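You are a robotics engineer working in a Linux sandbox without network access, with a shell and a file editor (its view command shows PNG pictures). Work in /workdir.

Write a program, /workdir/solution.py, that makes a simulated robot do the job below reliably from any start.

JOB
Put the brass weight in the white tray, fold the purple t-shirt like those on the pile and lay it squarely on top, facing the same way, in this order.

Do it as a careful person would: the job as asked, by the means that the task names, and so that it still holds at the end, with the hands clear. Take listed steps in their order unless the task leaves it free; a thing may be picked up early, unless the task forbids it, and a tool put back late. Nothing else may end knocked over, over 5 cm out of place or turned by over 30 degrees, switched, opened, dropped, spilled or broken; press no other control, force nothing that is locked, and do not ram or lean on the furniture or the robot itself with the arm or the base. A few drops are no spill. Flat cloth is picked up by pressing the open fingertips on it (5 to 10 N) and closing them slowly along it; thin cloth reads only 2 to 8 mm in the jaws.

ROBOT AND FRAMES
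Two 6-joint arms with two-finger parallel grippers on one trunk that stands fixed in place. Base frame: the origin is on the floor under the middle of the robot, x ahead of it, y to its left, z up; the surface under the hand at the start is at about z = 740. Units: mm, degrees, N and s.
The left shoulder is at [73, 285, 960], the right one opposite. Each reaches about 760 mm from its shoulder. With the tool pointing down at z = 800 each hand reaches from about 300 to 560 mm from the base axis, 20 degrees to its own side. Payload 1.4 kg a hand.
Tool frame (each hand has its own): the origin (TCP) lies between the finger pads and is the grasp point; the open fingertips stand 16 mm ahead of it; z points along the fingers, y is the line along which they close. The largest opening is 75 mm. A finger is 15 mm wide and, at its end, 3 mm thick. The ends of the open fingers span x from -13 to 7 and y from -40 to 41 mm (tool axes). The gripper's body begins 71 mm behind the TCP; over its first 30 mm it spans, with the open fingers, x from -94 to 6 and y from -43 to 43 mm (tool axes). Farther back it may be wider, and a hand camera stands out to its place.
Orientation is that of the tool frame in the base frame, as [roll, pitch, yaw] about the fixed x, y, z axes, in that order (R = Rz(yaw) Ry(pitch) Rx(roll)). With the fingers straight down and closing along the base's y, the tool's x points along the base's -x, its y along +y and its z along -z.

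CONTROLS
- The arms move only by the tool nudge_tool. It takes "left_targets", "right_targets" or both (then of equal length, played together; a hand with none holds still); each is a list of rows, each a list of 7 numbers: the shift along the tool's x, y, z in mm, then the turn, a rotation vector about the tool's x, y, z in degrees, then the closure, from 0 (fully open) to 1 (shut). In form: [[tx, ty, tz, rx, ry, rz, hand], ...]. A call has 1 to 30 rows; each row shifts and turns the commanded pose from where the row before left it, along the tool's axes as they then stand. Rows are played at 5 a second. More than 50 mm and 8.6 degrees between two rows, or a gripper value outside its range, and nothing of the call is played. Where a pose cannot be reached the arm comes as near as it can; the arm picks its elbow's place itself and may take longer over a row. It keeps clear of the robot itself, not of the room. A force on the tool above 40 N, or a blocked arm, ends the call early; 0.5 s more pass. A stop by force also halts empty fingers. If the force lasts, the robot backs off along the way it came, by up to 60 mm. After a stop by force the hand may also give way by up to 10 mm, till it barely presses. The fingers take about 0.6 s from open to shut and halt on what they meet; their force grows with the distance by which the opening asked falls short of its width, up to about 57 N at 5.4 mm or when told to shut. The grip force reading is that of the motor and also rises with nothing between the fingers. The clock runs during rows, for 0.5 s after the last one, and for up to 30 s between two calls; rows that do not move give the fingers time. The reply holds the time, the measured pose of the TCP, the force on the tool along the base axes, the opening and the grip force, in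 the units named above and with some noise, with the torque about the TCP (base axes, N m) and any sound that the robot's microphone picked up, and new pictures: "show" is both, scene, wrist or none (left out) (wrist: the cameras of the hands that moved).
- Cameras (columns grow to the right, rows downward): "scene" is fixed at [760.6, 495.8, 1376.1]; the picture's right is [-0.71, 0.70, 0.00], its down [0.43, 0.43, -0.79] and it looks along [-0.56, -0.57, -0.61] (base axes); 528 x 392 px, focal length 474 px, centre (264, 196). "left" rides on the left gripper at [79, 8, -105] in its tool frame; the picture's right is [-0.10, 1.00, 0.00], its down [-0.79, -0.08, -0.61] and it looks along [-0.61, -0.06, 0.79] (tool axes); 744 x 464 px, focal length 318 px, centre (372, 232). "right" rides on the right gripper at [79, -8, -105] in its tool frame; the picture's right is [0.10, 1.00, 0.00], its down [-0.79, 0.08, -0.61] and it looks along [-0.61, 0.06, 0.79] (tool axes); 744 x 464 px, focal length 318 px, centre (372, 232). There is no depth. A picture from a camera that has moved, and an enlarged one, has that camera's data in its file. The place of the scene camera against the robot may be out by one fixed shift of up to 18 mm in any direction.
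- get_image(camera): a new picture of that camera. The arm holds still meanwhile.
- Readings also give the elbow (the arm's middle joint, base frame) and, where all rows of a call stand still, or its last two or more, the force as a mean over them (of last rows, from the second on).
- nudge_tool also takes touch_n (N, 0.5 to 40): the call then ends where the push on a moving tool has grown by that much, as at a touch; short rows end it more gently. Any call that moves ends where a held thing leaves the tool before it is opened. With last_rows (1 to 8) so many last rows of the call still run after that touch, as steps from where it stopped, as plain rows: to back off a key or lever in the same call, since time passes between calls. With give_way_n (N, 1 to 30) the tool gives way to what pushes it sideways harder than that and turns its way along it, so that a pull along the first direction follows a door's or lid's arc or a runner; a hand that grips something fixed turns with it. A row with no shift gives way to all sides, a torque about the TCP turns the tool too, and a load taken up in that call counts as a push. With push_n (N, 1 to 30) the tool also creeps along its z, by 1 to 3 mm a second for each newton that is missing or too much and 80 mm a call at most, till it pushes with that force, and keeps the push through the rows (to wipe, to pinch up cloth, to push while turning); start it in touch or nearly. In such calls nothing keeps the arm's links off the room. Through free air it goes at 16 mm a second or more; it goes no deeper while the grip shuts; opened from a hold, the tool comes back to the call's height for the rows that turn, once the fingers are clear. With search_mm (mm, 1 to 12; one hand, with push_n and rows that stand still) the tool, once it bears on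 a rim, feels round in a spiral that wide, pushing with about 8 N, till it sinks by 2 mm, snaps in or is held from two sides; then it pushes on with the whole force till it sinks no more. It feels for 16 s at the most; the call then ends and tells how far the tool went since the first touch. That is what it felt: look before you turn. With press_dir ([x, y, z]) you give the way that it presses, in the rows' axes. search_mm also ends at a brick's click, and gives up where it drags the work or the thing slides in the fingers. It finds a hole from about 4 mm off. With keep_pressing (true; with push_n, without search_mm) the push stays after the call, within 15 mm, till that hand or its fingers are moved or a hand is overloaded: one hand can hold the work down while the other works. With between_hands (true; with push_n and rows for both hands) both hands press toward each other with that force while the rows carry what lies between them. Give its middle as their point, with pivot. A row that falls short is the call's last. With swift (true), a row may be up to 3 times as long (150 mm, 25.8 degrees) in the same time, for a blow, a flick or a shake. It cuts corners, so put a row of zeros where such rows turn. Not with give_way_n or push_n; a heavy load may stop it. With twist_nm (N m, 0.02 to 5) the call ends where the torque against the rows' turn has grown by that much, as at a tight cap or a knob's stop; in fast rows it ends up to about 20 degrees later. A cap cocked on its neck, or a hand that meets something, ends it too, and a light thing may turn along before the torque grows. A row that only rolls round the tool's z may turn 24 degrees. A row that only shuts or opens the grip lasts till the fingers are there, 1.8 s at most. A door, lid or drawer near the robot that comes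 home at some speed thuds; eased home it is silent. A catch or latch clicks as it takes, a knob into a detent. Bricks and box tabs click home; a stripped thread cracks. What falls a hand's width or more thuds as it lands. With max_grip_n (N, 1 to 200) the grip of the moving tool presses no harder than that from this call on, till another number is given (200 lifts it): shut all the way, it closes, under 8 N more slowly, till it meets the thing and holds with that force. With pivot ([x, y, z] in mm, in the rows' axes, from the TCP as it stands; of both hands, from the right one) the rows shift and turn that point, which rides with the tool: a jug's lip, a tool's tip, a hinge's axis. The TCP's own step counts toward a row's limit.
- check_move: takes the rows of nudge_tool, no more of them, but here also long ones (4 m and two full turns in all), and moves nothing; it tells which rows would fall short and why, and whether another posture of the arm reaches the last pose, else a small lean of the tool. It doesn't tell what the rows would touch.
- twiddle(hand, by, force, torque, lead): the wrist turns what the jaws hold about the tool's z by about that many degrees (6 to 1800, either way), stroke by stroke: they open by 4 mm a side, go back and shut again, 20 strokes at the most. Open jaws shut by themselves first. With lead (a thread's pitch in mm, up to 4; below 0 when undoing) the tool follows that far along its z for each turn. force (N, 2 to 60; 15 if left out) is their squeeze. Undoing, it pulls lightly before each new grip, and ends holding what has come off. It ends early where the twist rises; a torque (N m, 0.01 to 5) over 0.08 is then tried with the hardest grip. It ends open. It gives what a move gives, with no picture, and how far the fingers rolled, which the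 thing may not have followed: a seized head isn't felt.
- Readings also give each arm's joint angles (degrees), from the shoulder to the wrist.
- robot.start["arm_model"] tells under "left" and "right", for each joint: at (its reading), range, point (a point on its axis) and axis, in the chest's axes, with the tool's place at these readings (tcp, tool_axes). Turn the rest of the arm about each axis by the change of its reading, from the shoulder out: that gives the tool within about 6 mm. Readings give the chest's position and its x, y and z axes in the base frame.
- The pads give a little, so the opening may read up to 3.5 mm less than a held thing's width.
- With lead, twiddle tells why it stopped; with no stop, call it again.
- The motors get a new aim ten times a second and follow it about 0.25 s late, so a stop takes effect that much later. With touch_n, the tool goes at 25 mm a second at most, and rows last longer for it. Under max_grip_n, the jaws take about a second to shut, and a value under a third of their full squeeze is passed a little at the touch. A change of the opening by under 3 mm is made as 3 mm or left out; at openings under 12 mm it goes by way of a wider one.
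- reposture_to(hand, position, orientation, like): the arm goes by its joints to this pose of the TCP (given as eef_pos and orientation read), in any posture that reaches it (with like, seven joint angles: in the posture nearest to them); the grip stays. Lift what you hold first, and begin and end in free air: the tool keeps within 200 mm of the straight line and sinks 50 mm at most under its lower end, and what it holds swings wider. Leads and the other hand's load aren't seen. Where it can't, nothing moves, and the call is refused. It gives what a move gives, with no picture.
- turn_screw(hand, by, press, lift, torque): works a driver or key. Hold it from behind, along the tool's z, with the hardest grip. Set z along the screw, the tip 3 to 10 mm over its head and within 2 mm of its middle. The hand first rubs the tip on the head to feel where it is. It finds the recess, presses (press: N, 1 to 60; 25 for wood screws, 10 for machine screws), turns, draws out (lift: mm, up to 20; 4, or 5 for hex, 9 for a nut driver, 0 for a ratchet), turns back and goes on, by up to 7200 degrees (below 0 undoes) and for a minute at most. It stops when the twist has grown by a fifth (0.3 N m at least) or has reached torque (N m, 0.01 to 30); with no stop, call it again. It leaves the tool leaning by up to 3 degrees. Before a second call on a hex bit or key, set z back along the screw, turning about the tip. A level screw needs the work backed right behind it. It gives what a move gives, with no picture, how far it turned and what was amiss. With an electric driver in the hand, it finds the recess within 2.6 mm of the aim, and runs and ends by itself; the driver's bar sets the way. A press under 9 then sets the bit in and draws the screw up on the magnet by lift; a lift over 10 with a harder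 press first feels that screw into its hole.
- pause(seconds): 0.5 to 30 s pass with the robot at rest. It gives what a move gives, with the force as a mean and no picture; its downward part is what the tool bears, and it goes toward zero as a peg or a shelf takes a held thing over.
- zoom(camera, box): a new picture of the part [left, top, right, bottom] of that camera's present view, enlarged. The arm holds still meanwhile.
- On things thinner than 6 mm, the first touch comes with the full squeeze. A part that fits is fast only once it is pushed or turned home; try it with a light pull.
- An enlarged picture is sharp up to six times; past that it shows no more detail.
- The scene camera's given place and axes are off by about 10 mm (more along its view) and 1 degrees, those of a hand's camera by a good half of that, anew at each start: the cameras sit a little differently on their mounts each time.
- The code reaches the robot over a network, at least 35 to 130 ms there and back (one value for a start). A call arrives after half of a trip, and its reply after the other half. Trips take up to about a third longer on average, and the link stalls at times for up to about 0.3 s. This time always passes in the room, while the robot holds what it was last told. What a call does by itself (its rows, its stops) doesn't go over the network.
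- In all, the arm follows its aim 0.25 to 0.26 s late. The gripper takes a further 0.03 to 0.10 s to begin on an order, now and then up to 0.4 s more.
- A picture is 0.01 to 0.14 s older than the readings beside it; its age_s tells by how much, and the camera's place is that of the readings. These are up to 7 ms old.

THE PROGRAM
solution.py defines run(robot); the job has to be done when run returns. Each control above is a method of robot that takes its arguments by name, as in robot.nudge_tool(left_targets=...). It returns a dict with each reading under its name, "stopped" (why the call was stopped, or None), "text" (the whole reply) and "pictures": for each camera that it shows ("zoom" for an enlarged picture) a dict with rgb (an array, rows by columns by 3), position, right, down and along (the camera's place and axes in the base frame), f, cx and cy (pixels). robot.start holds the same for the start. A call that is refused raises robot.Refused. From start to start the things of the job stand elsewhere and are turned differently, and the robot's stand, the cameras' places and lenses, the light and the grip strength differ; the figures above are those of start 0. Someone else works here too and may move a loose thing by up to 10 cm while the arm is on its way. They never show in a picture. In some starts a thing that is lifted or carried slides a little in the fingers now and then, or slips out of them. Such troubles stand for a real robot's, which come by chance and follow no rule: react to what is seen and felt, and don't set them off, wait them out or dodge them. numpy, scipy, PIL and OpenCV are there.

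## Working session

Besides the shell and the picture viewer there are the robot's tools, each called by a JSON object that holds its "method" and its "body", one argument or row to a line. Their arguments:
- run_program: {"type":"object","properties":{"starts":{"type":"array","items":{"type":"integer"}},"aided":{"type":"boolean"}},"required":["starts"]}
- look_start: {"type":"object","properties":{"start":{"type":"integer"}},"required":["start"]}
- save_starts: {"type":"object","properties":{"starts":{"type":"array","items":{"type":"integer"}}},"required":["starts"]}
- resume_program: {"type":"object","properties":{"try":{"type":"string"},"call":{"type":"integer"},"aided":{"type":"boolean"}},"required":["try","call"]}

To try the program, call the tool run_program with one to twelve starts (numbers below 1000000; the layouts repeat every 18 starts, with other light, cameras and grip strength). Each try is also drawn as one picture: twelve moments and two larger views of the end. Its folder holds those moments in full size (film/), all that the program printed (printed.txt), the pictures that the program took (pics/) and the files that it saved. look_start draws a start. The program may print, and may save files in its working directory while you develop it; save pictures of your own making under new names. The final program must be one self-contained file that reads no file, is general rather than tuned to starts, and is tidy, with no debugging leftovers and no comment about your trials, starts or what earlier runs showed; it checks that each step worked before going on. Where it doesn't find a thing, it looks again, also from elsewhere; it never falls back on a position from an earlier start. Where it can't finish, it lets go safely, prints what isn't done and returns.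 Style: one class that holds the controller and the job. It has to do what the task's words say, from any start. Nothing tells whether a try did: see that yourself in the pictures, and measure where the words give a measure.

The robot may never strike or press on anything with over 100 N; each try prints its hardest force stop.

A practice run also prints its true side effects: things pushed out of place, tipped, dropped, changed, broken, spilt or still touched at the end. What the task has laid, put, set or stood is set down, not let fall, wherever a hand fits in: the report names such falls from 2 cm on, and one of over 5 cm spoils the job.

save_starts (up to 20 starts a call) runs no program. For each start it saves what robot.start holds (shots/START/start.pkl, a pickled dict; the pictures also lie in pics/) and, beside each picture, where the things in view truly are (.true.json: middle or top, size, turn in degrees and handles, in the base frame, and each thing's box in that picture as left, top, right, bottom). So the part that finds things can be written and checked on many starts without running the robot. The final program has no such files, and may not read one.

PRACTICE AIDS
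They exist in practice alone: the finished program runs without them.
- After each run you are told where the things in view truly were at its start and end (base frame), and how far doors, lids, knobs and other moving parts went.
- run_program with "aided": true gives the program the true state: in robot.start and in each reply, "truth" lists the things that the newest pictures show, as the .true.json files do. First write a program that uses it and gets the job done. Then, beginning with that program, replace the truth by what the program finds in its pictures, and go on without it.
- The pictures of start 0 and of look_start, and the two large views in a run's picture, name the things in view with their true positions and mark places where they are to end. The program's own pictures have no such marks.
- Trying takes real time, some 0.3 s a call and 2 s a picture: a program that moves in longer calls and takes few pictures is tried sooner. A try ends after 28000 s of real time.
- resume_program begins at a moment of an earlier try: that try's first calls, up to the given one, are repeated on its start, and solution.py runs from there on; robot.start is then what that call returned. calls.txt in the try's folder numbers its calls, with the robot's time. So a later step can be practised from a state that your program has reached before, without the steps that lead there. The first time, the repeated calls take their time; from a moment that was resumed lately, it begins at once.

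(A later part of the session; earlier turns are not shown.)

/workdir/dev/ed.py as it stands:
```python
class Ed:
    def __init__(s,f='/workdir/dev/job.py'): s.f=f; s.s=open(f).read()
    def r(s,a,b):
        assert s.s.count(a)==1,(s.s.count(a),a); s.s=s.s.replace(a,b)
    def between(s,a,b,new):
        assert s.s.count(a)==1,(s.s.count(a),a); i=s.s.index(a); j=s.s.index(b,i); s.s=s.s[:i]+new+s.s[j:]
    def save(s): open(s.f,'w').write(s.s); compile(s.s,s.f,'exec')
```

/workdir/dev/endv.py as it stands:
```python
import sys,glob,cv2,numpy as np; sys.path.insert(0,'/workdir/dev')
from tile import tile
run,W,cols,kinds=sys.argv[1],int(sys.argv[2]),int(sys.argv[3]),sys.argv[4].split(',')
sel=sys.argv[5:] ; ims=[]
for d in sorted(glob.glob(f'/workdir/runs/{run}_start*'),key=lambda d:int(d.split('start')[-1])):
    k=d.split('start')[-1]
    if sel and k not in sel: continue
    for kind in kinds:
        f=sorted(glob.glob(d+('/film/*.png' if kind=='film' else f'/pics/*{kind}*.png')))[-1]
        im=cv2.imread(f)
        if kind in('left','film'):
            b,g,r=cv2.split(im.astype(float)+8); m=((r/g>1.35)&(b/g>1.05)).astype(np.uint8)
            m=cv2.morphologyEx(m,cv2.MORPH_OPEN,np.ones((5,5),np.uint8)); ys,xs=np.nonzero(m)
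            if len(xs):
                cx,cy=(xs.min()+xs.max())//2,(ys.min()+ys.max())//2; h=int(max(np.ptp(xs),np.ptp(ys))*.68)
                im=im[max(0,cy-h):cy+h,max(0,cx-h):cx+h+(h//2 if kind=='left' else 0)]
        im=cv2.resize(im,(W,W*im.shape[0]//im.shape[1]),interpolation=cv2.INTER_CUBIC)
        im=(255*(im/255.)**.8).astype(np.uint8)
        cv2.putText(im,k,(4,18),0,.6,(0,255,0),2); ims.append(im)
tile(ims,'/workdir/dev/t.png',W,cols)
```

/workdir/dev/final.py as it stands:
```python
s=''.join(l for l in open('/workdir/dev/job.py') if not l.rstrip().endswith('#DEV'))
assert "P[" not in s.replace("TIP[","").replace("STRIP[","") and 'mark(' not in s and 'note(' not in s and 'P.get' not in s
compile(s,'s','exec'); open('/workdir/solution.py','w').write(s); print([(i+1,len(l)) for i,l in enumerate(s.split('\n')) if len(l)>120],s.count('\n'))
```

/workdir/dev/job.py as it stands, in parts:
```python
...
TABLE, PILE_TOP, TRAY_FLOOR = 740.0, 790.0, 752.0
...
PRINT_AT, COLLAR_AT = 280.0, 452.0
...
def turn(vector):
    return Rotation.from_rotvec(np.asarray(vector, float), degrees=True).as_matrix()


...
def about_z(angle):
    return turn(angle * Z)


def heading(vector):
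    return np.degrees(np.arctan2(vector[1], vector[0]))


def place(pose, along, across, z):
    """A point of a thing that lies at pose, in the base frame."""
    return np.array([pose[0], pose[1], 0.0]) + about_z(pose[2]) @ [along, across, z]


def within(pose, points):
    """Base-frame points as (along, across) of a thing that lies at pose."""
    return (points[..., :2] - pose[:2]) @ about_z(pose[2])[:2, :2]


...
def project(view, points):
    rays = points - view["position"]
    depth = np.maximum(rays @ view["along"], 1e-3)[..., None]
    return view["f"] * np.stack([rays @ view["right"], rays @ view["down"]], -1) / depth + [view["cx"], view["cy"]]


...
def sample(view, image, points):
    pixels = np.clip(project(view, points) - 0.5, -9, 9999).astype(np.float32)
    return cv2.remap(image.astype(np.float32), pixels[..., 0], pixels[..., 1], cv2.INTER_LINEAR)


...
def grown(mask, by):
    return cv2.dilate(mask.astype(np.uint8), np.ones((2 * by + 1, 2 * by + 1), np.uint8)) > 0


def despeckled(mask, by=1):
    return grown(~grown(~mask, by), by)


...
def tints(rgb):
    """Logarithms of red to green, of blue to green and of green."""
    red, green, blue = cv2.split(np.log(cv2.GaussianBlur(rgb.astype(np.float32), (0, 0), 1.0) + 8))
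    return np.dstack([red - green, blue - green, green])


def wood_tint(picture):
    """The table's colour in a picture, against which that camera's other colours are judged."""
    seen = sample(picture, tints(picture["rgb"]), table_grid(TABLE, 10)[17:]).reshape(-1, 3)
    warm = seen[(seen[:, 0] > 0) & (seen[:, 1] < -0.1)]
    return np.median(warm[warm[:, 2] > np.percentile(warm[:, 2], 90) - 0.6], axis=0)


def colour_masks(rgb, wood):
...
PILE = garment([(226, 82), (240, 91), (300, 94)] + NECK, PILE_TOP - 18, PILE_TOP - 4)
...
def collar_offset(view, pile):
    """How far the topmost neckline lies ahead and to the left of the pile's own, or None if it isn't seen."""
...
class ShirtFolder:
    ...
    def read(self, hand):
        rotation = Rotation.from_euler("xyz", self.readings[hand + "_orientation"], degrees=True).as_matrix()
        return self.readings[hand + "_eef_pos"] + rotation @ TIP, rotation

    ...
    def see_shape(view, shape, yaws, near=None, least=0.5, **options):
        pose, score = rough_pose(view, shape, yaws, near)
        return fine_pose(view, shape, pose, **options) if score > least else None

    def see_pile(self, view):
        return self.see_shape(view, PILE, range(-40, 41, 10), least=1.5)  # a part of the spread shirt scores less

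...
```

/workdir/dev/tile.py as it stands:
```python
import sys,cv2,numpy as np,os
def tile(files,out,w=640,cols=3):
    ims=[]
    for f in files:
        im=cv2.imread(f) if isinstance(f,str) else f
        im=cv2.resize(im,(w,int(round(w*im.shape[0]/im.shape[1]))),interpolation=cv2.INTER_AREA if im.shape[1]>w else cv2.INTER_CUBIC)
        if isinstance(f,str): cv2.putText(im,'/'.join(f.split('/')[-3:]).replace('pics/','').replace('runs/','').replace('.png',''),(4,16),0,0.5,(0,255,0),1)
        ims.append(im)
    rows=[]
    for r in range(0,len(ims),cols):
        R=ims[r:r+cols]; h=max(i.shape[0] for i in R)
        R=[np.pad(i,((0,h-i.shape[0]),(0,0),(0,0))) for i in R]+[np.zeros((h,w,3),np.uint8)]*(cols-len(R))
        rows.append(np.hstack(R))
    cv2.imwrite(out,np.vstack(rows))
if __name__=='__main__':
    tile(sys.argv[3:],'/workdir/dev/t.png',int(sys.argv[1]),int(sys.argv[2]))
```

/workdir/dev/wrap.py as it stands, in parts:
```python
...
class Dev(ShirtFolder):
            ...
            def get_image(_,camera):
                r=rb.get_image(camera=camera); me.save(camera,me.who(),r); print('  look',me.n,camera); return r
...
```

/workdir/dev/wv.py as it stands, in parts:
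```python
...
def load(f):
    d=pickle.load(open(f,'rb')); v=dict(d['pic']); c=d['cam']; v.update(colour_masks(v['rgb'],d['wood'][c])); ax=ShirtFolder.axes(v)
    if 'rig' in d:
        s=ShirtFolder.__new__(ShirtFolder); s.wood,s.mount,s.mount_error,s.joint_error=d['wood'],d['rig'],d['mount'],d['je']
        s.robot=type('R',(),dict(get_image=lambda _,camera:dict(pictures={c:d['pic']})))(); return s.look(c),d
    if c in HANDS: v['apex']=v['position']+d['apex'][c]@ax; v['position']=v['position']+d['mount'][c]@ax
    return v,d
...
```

```bash
cd /workdir; python dev/meas.py 032 380 4 | cut -d' ' -f1-24; cp dev/t.png dev/t2.png; python dev/endv.py 032 380 4 film
```

```text
3030 L6 fit 0.4 left [92, 92, 94] right [-82, -92, -101, -106, -107] near [-115, -121, -121] far 104 292 111 [ 1.
3031 L7 fit 0.5 left [107, 101, 102] right [-76, -79, -82, -87, -87] near [-121, -126, -123] far 111 332 86 [ 
3032 L8 fit 0.3 left [93, 89, 90] right [-83, -89, -87, -96, -100] near [-109, -116, -116] far 121 294 92 [-12. Traceback (most recent call last):
  File "/workdir/dev/meas.py", line 26, in <module>
    hull=cv2.convexHull(np.argwhere(wh&np.isin(lab,c))[:,::-1].astype(np.int32)); hm=np.zeros(wh.shape,np.uint8); cv2.fillPoly(hm,[hull],1)
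                                                                                                                  ~~~~~~~~~~~~^^^^^^^^^^^^^
cv2.error: OpenCV(4.12.0) /io/opencv/modules/imgproc/src/drawing.cpp:2426: error: (-215:Assertion failed) p.checkVector(2, CV_32S) > 0 in function 'fillPoly'
```

View /workdir/dev/t2.png

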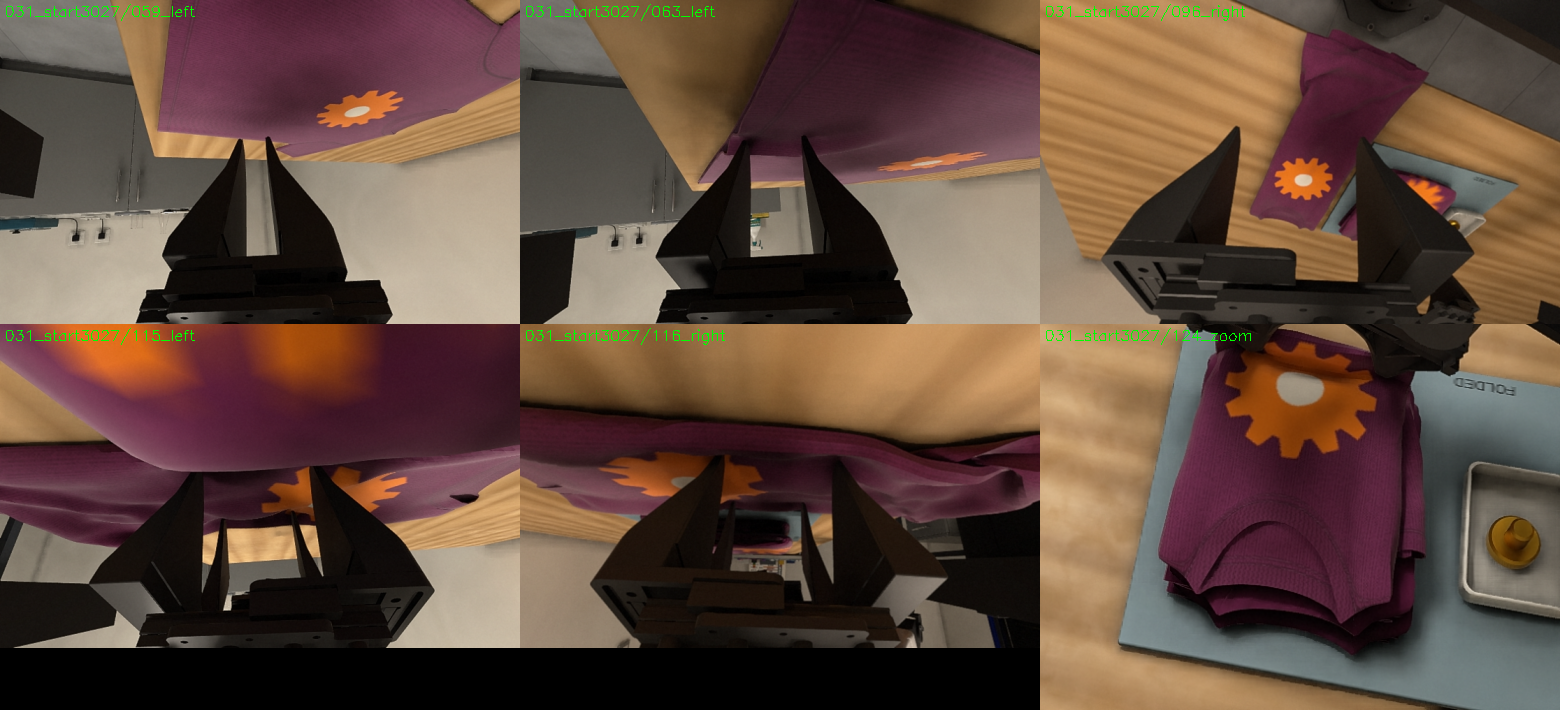

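View /workdir/dev/t.png

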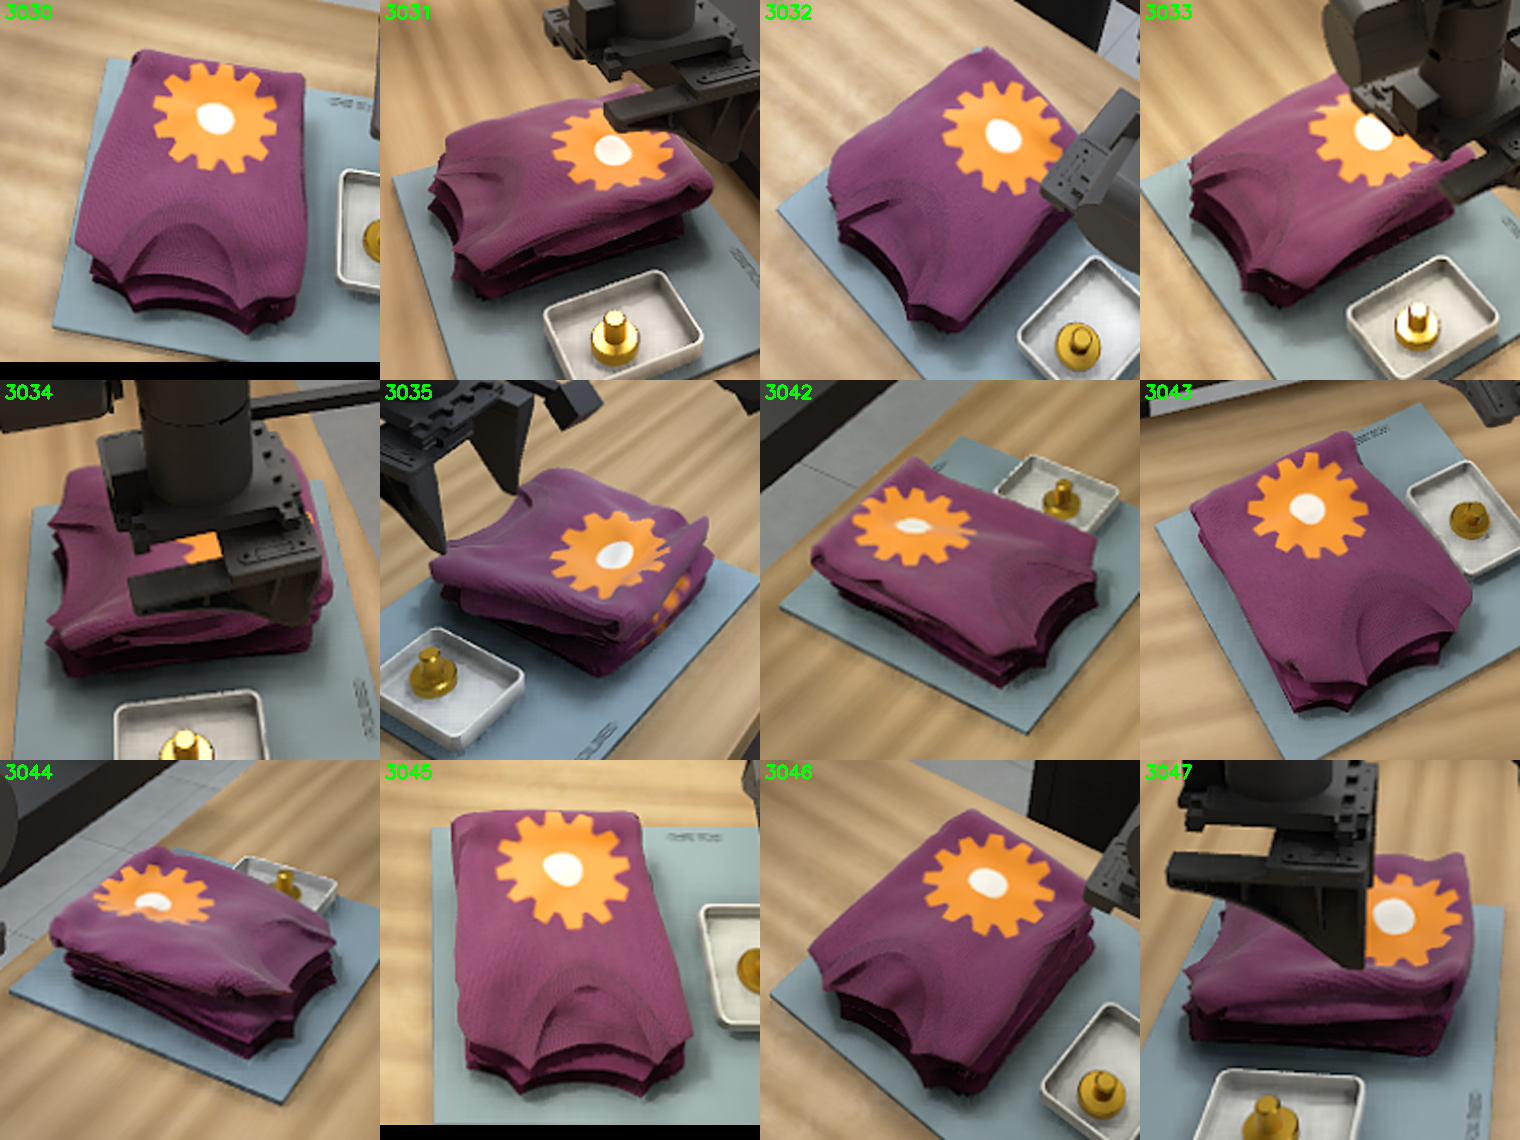

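```bash
cd /workdir; python - <<'E'
import sys; sys.path.insert(0,'dev')
from ed import Ed
e=Ed('/workdir/dev/meas.py')
e.r("br=np.argwhere(despeckled(v['brass'],2)).mean(0)","br=project(v,np.array(tray['centre']))[::-1]")
e.save()
E
python dev/meas.py 032 380 4 | cut -d' ' -f1-20
```

```text
3030 L6 fit 0.4 left [92, 92, 94] right [-82, -92, -101, -106, -107] near [-115, -121, -121] far 104
3031 L7 fit 0.5 left [107, 101, 102] right [-76, -79, -82, -87, -87] near [-121, -126, -123] far 111
3032 L8 fit 0.3 left [93, 89, 90] right [-83, -89, -87, -96, -100] near [-109, -116, -116] far 121
3033 L9 fit 0.5 left [102, 99, 99] right [-74, -75, -75, -75, -72] near [-113, -120, -113] far 108
3034 L10 fit 0.4 left [92, 94, 96] right [-97, -94, -90, -99, -97] near [-113, -116, -112] far 116
3035 L11 fit 0.8 left [96, 97, 99] right [-71, -85, -90, -92, -97] near [-110, -113, -102] far 127
3042 L0 fit 0.4 left [89, 87, 88] right [-88, -91, -90, -98, -98] near [-118, -125, -126] far 113
3043 L1 fit 0.4 left [101, 95, 99] right [-87, -89, -87, -97, -92] near [-115, -122, -124] far 117
3044 L2 fit 0.5 left [100, 102, 106] right [-87, -92, -86, -98, -95] near [-113, -122, -119] far 110
3045 L3 fit 0.5 left [90, 91, 92] right [-91, -91, -100, -106, -108] near [-121, -126, -125] far 110
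3046 L4 fit 0.7 left [88, 89, 89] right [-82, -88, -92, -97, -101] near [-108, -116, -116] far 120
3047 L5 fit 0.3 left [90, 96, 98] right [-96, -93, -88, -87, -90] near [-114, -119, -106] far 118
```

View /workdir/dev/t.png

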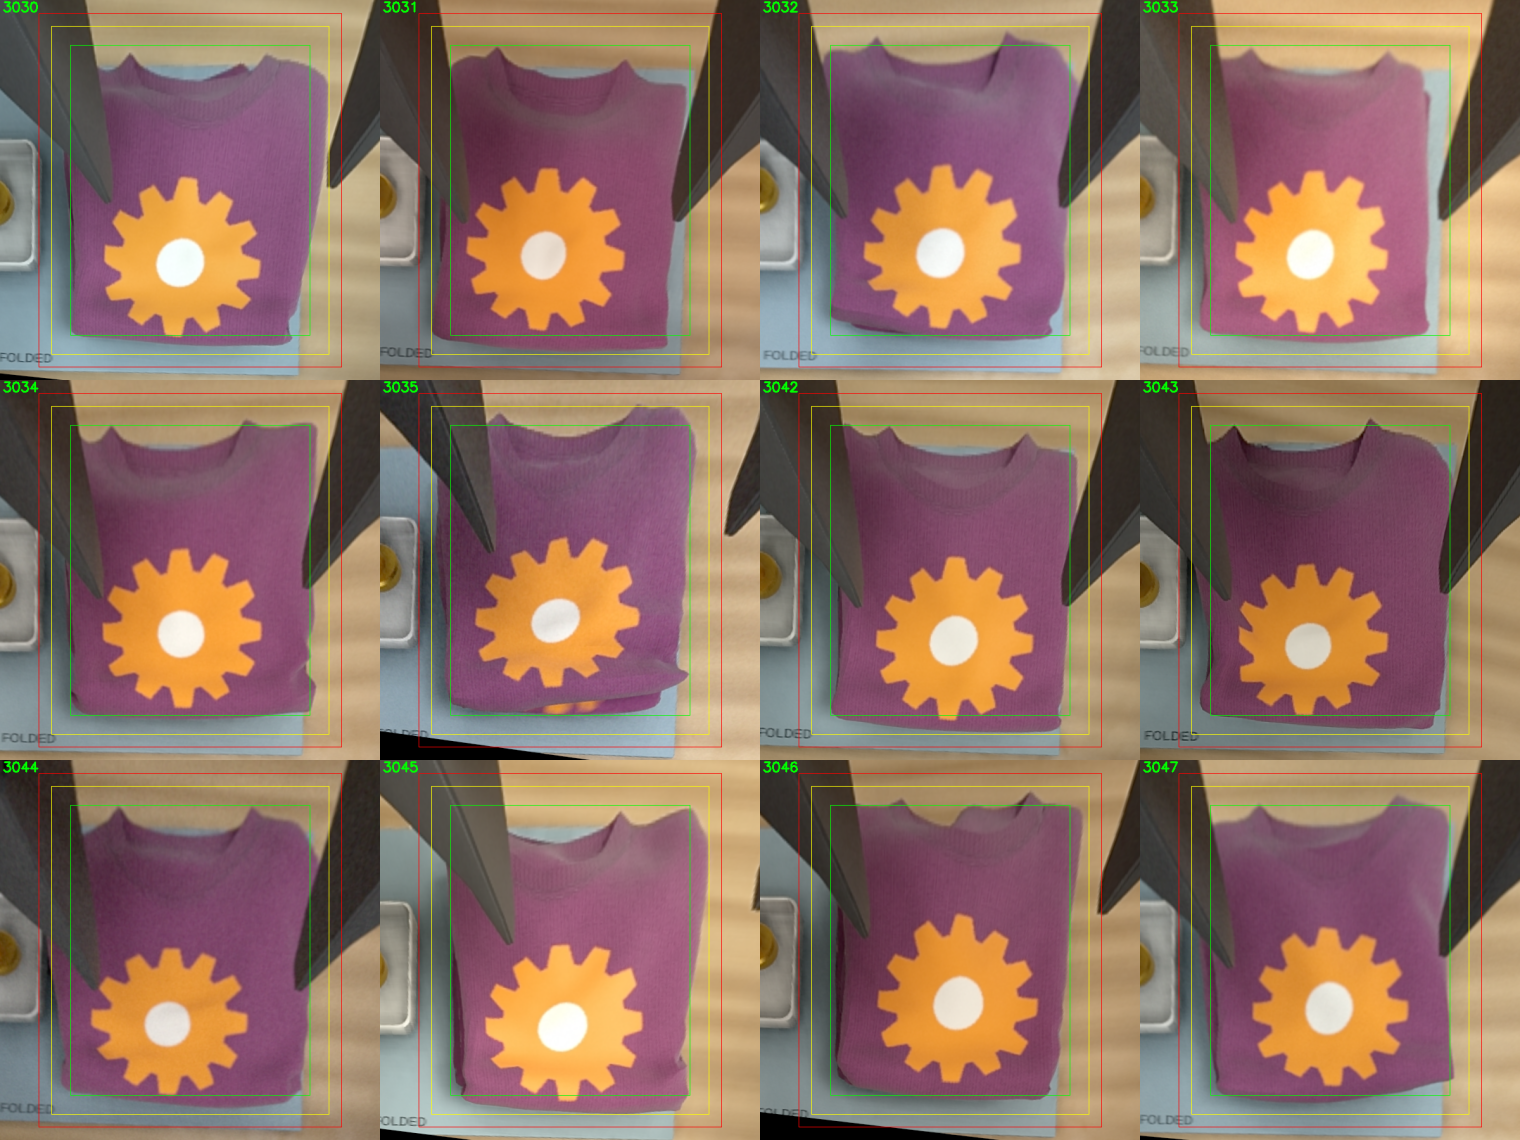

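```bash
cd /workdir; for d in runs/032_start*; do echo -n "${d: -4} "; python - $d <<'E'
import sys,glob,os
d=sys.argv[1]; p=sorted(glob.glob(d+'/pics/*.png'))
print(''.join(os.path.basename(f).split('_')[1][0] for f in p[17:]), sum('reposture' in l or 'pause' in l for l in open(d+'/calls.txt')))
E
done; r=runs/032_start3035; ls $r/pics/*.png | tail -9; ls $r/film | tail -3; python dev/tile.py 500 3 $(ls $r/pics/*.png | tail -6)
```

```text
3030 lsllllllrlllrrrrrllrlrlrlrszl 0
3031 lslllllrlllrrrrrrrllrlrlrlrszl 0
3032 lslllllrlllrrrrrllrlrlrszl 0
3033 lsllllllrlllrrrrrllrlrlrszl 0
3034 lsllllllrlllrrrrrllrlrszl 0
3035 lsllllllrlllrrrrrllrlrlrszl 0
3042 lslllllrlllrrrrrrllrlrlrszl 0
3043 lslllllrlllrrrrrllrlrszl 0
3044 lsllllllrlllrrrrrllrlrsl 0
3045 lsllllllrllllrrrrrllrlrlrszl 0
3046 lsllllllrlllllrrrrrllrlrszl 0
3047 lsllllllrlllrrrrrrrrllrlrlrlrszl 0
runs/032_start3035/pics/080_left.png
runs/032_start3035/pics/081_right.png
runs/032_start3035/pics/084_left.png
runs/032_start3035/pics/085_right.png
runs/032_start3035/pics/087_left.png
runs/032_start3035/pics/088_right.png
runs/032_start3035/pics/091_scene.png
runs/032_start3035/pics/096_zoom.png
runs/032_start3035/pics/106_left.png
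09_106s.png
10_118s.png
11_126s.png
```

View /workdir/dev/t.png

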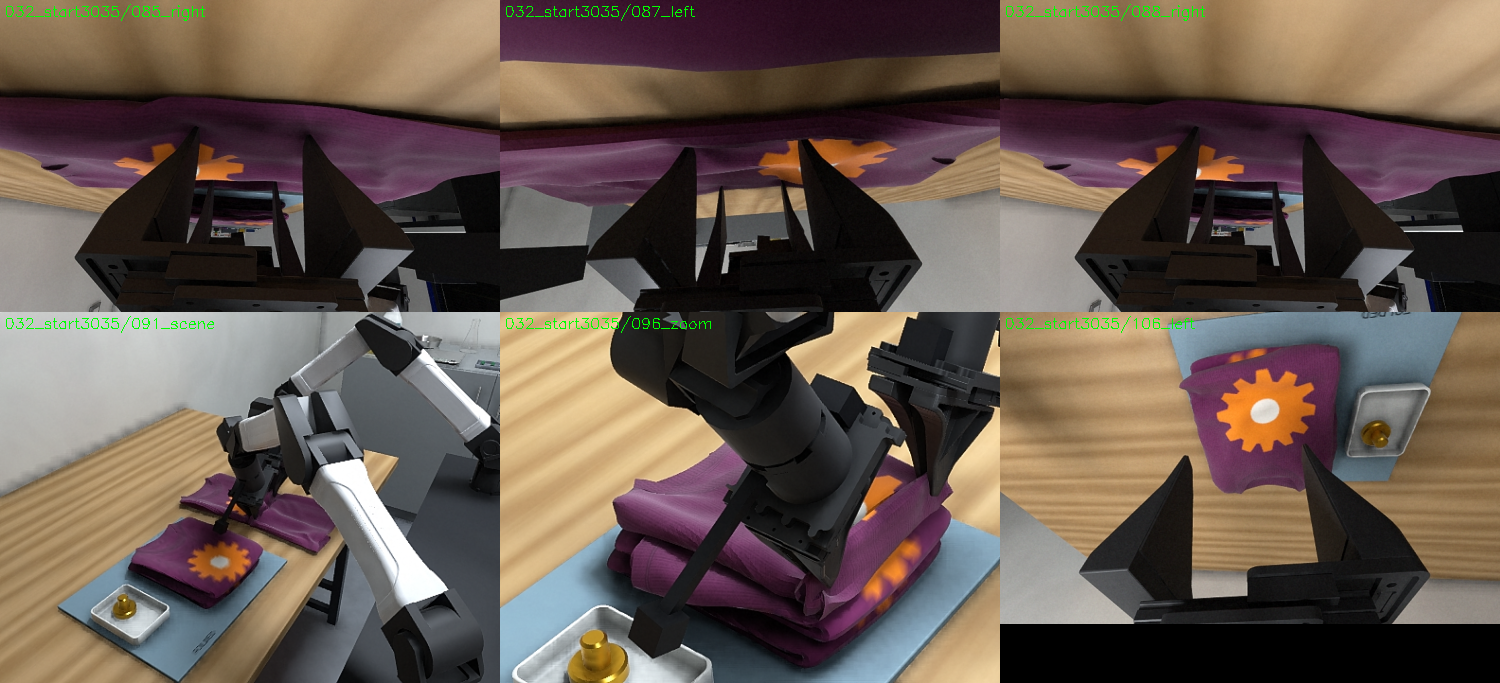

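```bash
cd /workdir; cat > dev/co.py <<'E'
import sys,glob,json,os; sys.path.insert(0,'/workdir/dev')
from job import *
def pic(f):
    v={k:np.array(x) for k,x in json.load(open(f[:-3]+'json')).items()}; v['rgb']=cv2.imread(f)[:,:,::-1]; return v
def alls(k):
    T=[]
    for f in glob.glob(f'/workdir/shots/{k%18}/pics/*.true.json'): T+=json.load(open(f))['things']
    return T
def co(view,pile):
    light = tints(view["rgb"])[..., 2]
    arc = np.radians(np.linspace(-88, 88, 40))
    offsets = np.mgrid[-46:33:2, -70:71:2, :1].reshape(3, -1).T
    middles = place(pile, COLLAR_AT, 0, PILE_TOP) + offsets[:, None] @ about_z(pile[2]).T
    best = (-np.inf,)
    for depth, twist in product((54, 61, 68), (-6, 0, 6)):
        turns = turn(np.outer(pile[2] + twist + np.degrees(offsets[:, 1] / 220), -Z))
        pts=[middles + np.c_[-(depth + by) * np.cos(arc), (52 + by) * np.sin(arc),14 * np.cos(arc)] @ turns for by in (2,-2)]
        band, shadow = (sample(view, light, p) for p in pts)
        contrast = np.clip(band - shadow, -0.1, 0.25).mean(1); i=contrast.argmax()
        best = max(best, (contrast.max(), *(offsets[i, :2]+4),sample(view,view['purple'],pts[0])[i].mean()))
    a,b=np.mgrid[370:430:4,-50:51:4]; P=place(pile,0,0,PILE_TOP+10)+np.dstack([a,b,0*a])@about_z(pile[2]).T
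    return np.round([*best,sample(view,view['purple'],P).mean()],2)
for run in sys.argv[1:]:
  for d in sorted(glob.glob(f'/workdir/runs/{run}_start*')):
    k=int(d.split('start')[-1]); z=sorted(glob.glob(d+'/pics/*zoom.png')); sc=sorted(glob.glob(d+'/pics/*scene.png'))
    if not z: print(k,'no zoom'); continue
    wood=wood_tint(pic(sc[0])); v=pic(sc[-1]); v.update(colour_masks(v['rgb'],wood))
    o=max([o for o in alls(k) if 'folded' in o['name']],key=lambda o:o['centre'][2]); pp=np.array([*o['centre'][:2],o['yaw']+90]); pp[:2]=place(pp,-340,0,0)[:2]
    sp=ShirtFolder.see_shape(v,PILE,[pp[2]],pp); zz=pic(z[-1]); zz.update(colour_masks(zz['rgb'],wood))
    L=open(d+'/calls.txt').read().split('zoom')[-1].count('nudge')
    print(k,f'L{k%18}',None if sp is None else co(zz,sp).tolist(),'az',round(heading(np.r_[within(pp,v['position'])-[400,0]])),'RELAY'*(L>5))
E
python dev/co.py 028 031 032
```

```text
2016 L0 [0.12, -18.0, 8.0, 1.0, 0.99] az 93 RELAY
2017 L1 [0.14, -10.0, 4.0, 1.0, 1.0] az -39 
2018 L2 [0.13, 6.0, 22.0, 0.99, 1.0] az 39 RELAY
2019 L3 [0.17, -6.0, 22.0, 1.0, 1.0] az -9 RELAY
2020 L4 [0.21, 4.0, -14.0, 1.0, 1.0] az 33 RELAY
2021 L5 [0.24, -8.0, 6.0, 1.0, 1.0] az 36 
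2022 L6 [0.15, -10.0, 18.0, 1.0, 1.0] az -53 RELAY
2023 L7 [0.08, -38.0, 72.0, 0.0, 0.0] az -132 RELAY
2024 L8 [0.14, -8.0, -2.0, 1.0, 1.0] az -39 
2025 L9 [0.12, -6.0, 4.0, 1.0, 1.0] az -76 
2026 L10 [0.15, -10.0, 16.0, 1.0, 1.0] az -61 RELAY
2027 L11 [0.14, -6.0, 8.0, 0.98, 0.87] az 112 
3018 L12 [0.14, -18.0, 22.0, 1.0, 1.0] az 21 RELAY
3019 L13 [0.14, -14.0, 12.0, 1.0, 1.0] az 58 RELAY
3020 L14 [0.13, -18.0, -10.0, 0.99, 1.0] az 97 RELAY
3021 L15 [0.14, 2.0, -8.0, 0.98, 1.0] az 39 
3022 L16 [0.14, -14.0, 20.0, 1.0, 1.0] az -33 RELAY
3023 L17 [0.14, 2.0, -6.0, 0.93, 1.0] az 90 
3024 L0 [0.15, -10.0, 4.0, 1.0, 1.0] az -51 
3025 no zoom
3026 L2 [0.19, -2.0, 6.0, 1.0, 1.0] az 17 
3027 L3 [0.14, 4.0, -12.0, 0.96, 1.0] az -8 
3028 L4 [0.12, 0.0, -8.0, 0.98, 1.0] az 111 
3029 L5 [0.14, 14.0, 16.0, 0.85, 1.0] az -74 RELAY
3030 L6 [0.18, 0.0, -4.0, 1.0, 1.0] az -7 
3031 L7 [0.15, 12.0, 24.0, 0.9, 1.0] az 76 RELAY
3032 L8 [0.14, -16.0, 22.0, 1.0, 1.0] az 48 RELAY
3033 L9 [0.16, 4.0, 6.0, 0.93, 1.0] az 61 
3034 L10 [0.13, -2.0, 4.0, 0.95, 1.0] az 95 
3035 L11 [0.13, -36.0, -66.0, 0.22, 0.6] az 133 RELAY
3042 L0 [0.14, 2.0, -2.0, 0.95, 1.0] az -68 
3043 L1 [0.17, 2.0, 20.0, 0.98, 1.0] az -59 RELAY
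3044 no zoom
3045 L3 [0.17, 0.0, 14.0, 1.0, 1.0] az -24 
3046 L4 [0.14, -8.0, -6.0, 1.0, 1.0] az 40 
3047 L5 [0.12, 6.0, -6.0, 0.88, 0.74] az 108 
```

```bash
cd /workdir/dev; python - <<'E'
from ed import Ed
e=Ed()
e.r('''    light = tints(view["rgb"])[..., 2]
    arc =''','''    light = np.where(~grown(~grown(view["purple"], 6), 6), tints(view["rgb"])[..., 2], np.nan)
    arc =''')
e.r('''contrast = np.clip(band - shadow, -0.1, 0.25).mean(1)''','''contrast = np.clip(np.nan_to_num(band - shadow), -0.1, 0.25).mean(1)  # what isn't cloth counts nothing''')
e.r('''    def look(self, camera):
        view = dict(self.robot.get_image(camera=camera)["pictures"][camera])
        view.update(colour_masks(view["rgb"], self.wood[camera]))
''','''    def with_masks(self, picture, camera="scene"):
        return dict(picture, **colour_masks(picture["rgb"], self.wood[camera]))

    def look(self, camera):
        view = self.with_masks(self.robot.get_image(camera=camera)["pictures"][camera], camera)
''')
e.r('''        return self.robot.zoom(camera="scene", box=box.ravel().tolist())["pictures"]["zoom"]''','''        return self.with_masks(self.robot.zoom(camera="scene", box=box.ravel().tolist())["pictures"]["zoom"])''')
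e.r('''        seen_pile = self.see_shape(self.look("scene"), PILE, [pile[2]], self.pile)
''','''        seen_pile = self.see_shape(self.look("scene"), PILE, [pile[2]], self.pile)
        if seen_pile is None:  # the arms hide it by now
            seen_pile = self.see_pile(self.with_masks(self.robot.start["pictures"]["scene"]))
''')
e.save()
e=Ed('/workdir/dev/co.py')
e.r("    if not z: print(k,'no zoom'); continue\n","")
e.r("zz=pic(z[-1])","zz=pic((z or sc)[-1])")
e.between("    print(k,f'L{k%18}',None",",'az'","""    v0=pic(sc[0]); v0.update(colour_masks(v0['rgb'],wood)); s0=ShirtFolder.see_shape(v0,PILE,range(-40,41,10),least=1.5)
    print(k,None if sp is None else (co(zz,sp)[1:3].tolist(),collar_offset(zz,sp)),'start',s0 is not None and collar_offset(zz,s0)""")
e.save()
E
cd ..; python dev/co.py 028 031 032 | sed 's/array//; s/\.0//g'; awk '{if ($2-p>4.5) print; p=$2}' runs/032_start3046/calls.txt
```

```text
2016 ([-18, 8], ([-18.,   8.])) start [-8. 16.] az 93 RELAY
2017 ([-10, 4], ([-10.,   4.])) start [-10.   4.] az -39 
2018 ([6, 22], ([-8., 26.])) start [-10.  26.] az 39 RELAY
2019 ([-6, 22], ([-6., 22.])) start [-6. 16.] az -9 RELAY
2020 ([4, -14], ([  4., -14.])) start [  2. -14.] az 33 RELAY
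2021 ([-8, 6], ([-8.,  6.])) start [-8.  6.] az 36 
2022 ([-10, 18], ([-10.,  18.])) start [-10.  20.] az -53 RELAY
2023 ([-38, 72], None) start None az -132 RELAY
2024 ([-8, -2], ([-8., -2.])) start [-6. -2.] az -39 
2025 ([-6, 4], ([-6.,  4.])) start [-10.   4.] az -76 
2026 ([-10, 16], ([-10.,  16.])) start [-10.  16.] az -61 RELAY
2027 ([-6, 8], ([-6.,  8.])) start [-6.  6.] az 112 
3018 ([-18, 22], ([-18.,  22.])) start [-18.  22.] az 21 RELAY
3019 ([-14, 12], ([-14.,  12.])) start [-6. 10.] az 58 RELAY
3020 ([-18, -10], ([-20., -10.])) start [-22.   0.] az 97 RELAY
3021 ([2, -8], ([ 2., -8.])) start [ 4. -2.] az 39 
3022 ([-14, 20], ([-14.,  20.])) start [-6. 18.] az -33 RELAY
3023 ([2, -6], ([ 2., -6.])) start [ 2. -4.] az 90 
3024 ([-10, 4], ([-10.,   4.])) start [-4.  8.] az -51 
3025 None start None az -79 RELAY
3026 ([-2, 6], ([-2.,  6.])) start [0. 6.] az 17 
3027 ([4, -12], ([  2., -16.])) start [  2. -16.] az -8 
3028 ([0, -8], ([  6., -10.])) start [6. 4.] az 111 
3029 ([14, 16], ([14., 20.])) start [14. 20.] az -74 RELAY
3030 ([0, -4], ([ 0., -4.])) start [-2. -8.] az -7 
3031 ([12, 24], ([12., 24.])) start [12. 14.] az 76 RELAY
3032 ([-16, 22], ([-16.,  22.])) start [-18.  24.] az 48 RELAY
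3033 ([4, 6], ([4., 4.])) start [8. 4.] az 61 
3034 ([-2, 4], ([-2.,  4.])) start [ 6. 10.] az 95 
3035 ([-36, -66], None) start None az 133 RELAY
3042 ([2, -2], ([-4.,  8.])) start [-4.  6.] az -68 
3043 ([2, 20], ([ 2., 24.])) start [ 2. 20.] az -59 RELAY
3044 None start None az -74 RELAY
3045 ([0, 14], ([ 0., 14.])) start [ 0. 12.] az -24 
3046 ([-8, -6], ([-8., -6.])) start [ 2. -6.] az 40 
3047 ([6, -6], ([ 6., -6.])) start [12. -6.] az 108 
56 66.7 s nudge_tool
60 78.9 s nudge_tool
95 140.9 s nudge_tool
101 157.4 s nudge_tool
```

```bash
cd /workdir/dev; python - <<'E'
from ed import Ed
e=Ed()
e.r('''    light = np.where(~grown(~grown(view["purple"], 6), 6), tints(view["rgb"])[..., 2], np.nan)
''','''    light = tints(view["rgb"])[..., 2]
''')
e.between('''        band, shadow = (sample(view, light''','''        best = max(best, (contrast.max()''','''        band, shadow = (middles + np.c_[-(depth + by) * np.cos(arc), (52 + by) * np.sin(arc), 14 * np.cos(arc)] @ turns
                        for by in (2, -2))
        on_cloth = sample(view, view["purple"], band).mean(1) > 0.6
        contrast = on_cloth * np.clip(sample(view, light, band) - sample(view, light, shadow), -0.1, 0.25).mean(1)
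''')
e.save()
E
cd ..; python dev/co.py 028 031 032 | sed 's/array//; s/\.0//g; s/ az.*//'; python dev/final.py
```

```text
2016 ([-18, 8], ([-18.,   8.])) start [-14.  16.]
2017 ([-10, 4], ([-10.,   4.])) start [-10.   4.]
2018 ([6, 22], ([ 6., 22.])) start [-10.  26.]
2019 ([-6, 22], ([-6., 22.])) start [-6. 16.]
2020 ([4, -14], ([  4., -14.])) start [  2. -14.]
2021 ([-8, 6], ([-8.,  6.])) start [-8.  6.]
2022 ([-10, 18], ([-10.,  18.])) start [-10.  20.]
2023 ([-38, 72], None) start None
2024 ([-8, -2], ([-8., -2.])) start [-6. -2.]
2025 ([-6, 4], ([-6.,  4.])) start [-10.   4.]
2026 ([-10, 16], ([-10.,  16.])) start [-10.  16.]
2027 ([-6, 8], ([-6.,  8.])) start [0. 8.]
3018 ([-18, 22], ([-18.,  22.])) start [-18.  22.]
3019 ([-14, 12], ([-14.,  12.])) start [-6. 10.]
3020 ([-18, -10], ([-18., -10.])) start [-18.   0.]
3021 ([2, -8], ([ 2., -8.])) start [ 4. -2.]
3022 ([-14, 20], ([-14.,  20.])) start [-6. 18.]
3023 ([2, -6], ([ 2., -6.])) start [ 2. -4.]
3024 ([-10, 4], ([-10.,   4.])) start [-4.  8.]
3025 None start [-32. -62.]
3026 ([-2, 6], ([-2.,  6.])) start [0. 6.]
3027 ([4, -12], ([  4., -12.])) start [  2. -16.]
3028 ([0, -8], ([ 0., -8.])) start [8. 6.]
3029 ([14, 16], ([14., 16.])) start [14. 16.]
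3030 ([0, -4], ([ 0., -4.])) start [-2. -8.]
3031 ([12, 24], ([12., 24.])) start [12. 14.]
3032 ([-16, 22], ([-16.,  22.])) start [-18.  24.]
3033 ([4, 6], ([4., 6.])) start [8. 4.]
3034 ([-2, 4], ([-2.,  4.])) start [0. 8.]
3035 ([-36, -66], None) start None
3042 ([2, -2], ([ 2., -2.])) start [ 2. -2.]
3043 ([2, 20], ([ 2., 20.])) start [ 2. 20.]
3044 None start None
3045 ([0, 14], ([ 0., 14.])) start [ 0. 12.]
3046 ([-8, -6], ([-8., -6.])) start [  8. -18.]
3047 ([6, -6], ([ 6., -6.])) start [12. -6.]
[] 1100
```

```bash
cd /workdir; sed -i 's/np.mgrid\[-46:33:2, -70:71:2, :1\]/np.mgrid[-40:33:2, -52:53:2, :1]/' dev/job.py; python dev/final.py; cp dev/job.py dev/job_v33.py; python -c "import solution"; grep -n "mgrid\[-40" solution.py; grep -c "DEV\|open(\|imread\|pickle" solution.py; python -m pyflakes solution.py 2>&1 | head -3
```

```text
[] 1100
330:    offsets = np.mgrid[-40:33:2, -52:53:2, :1].reshape(3, -1).T
0
python3.13: No module named pyflakes
```

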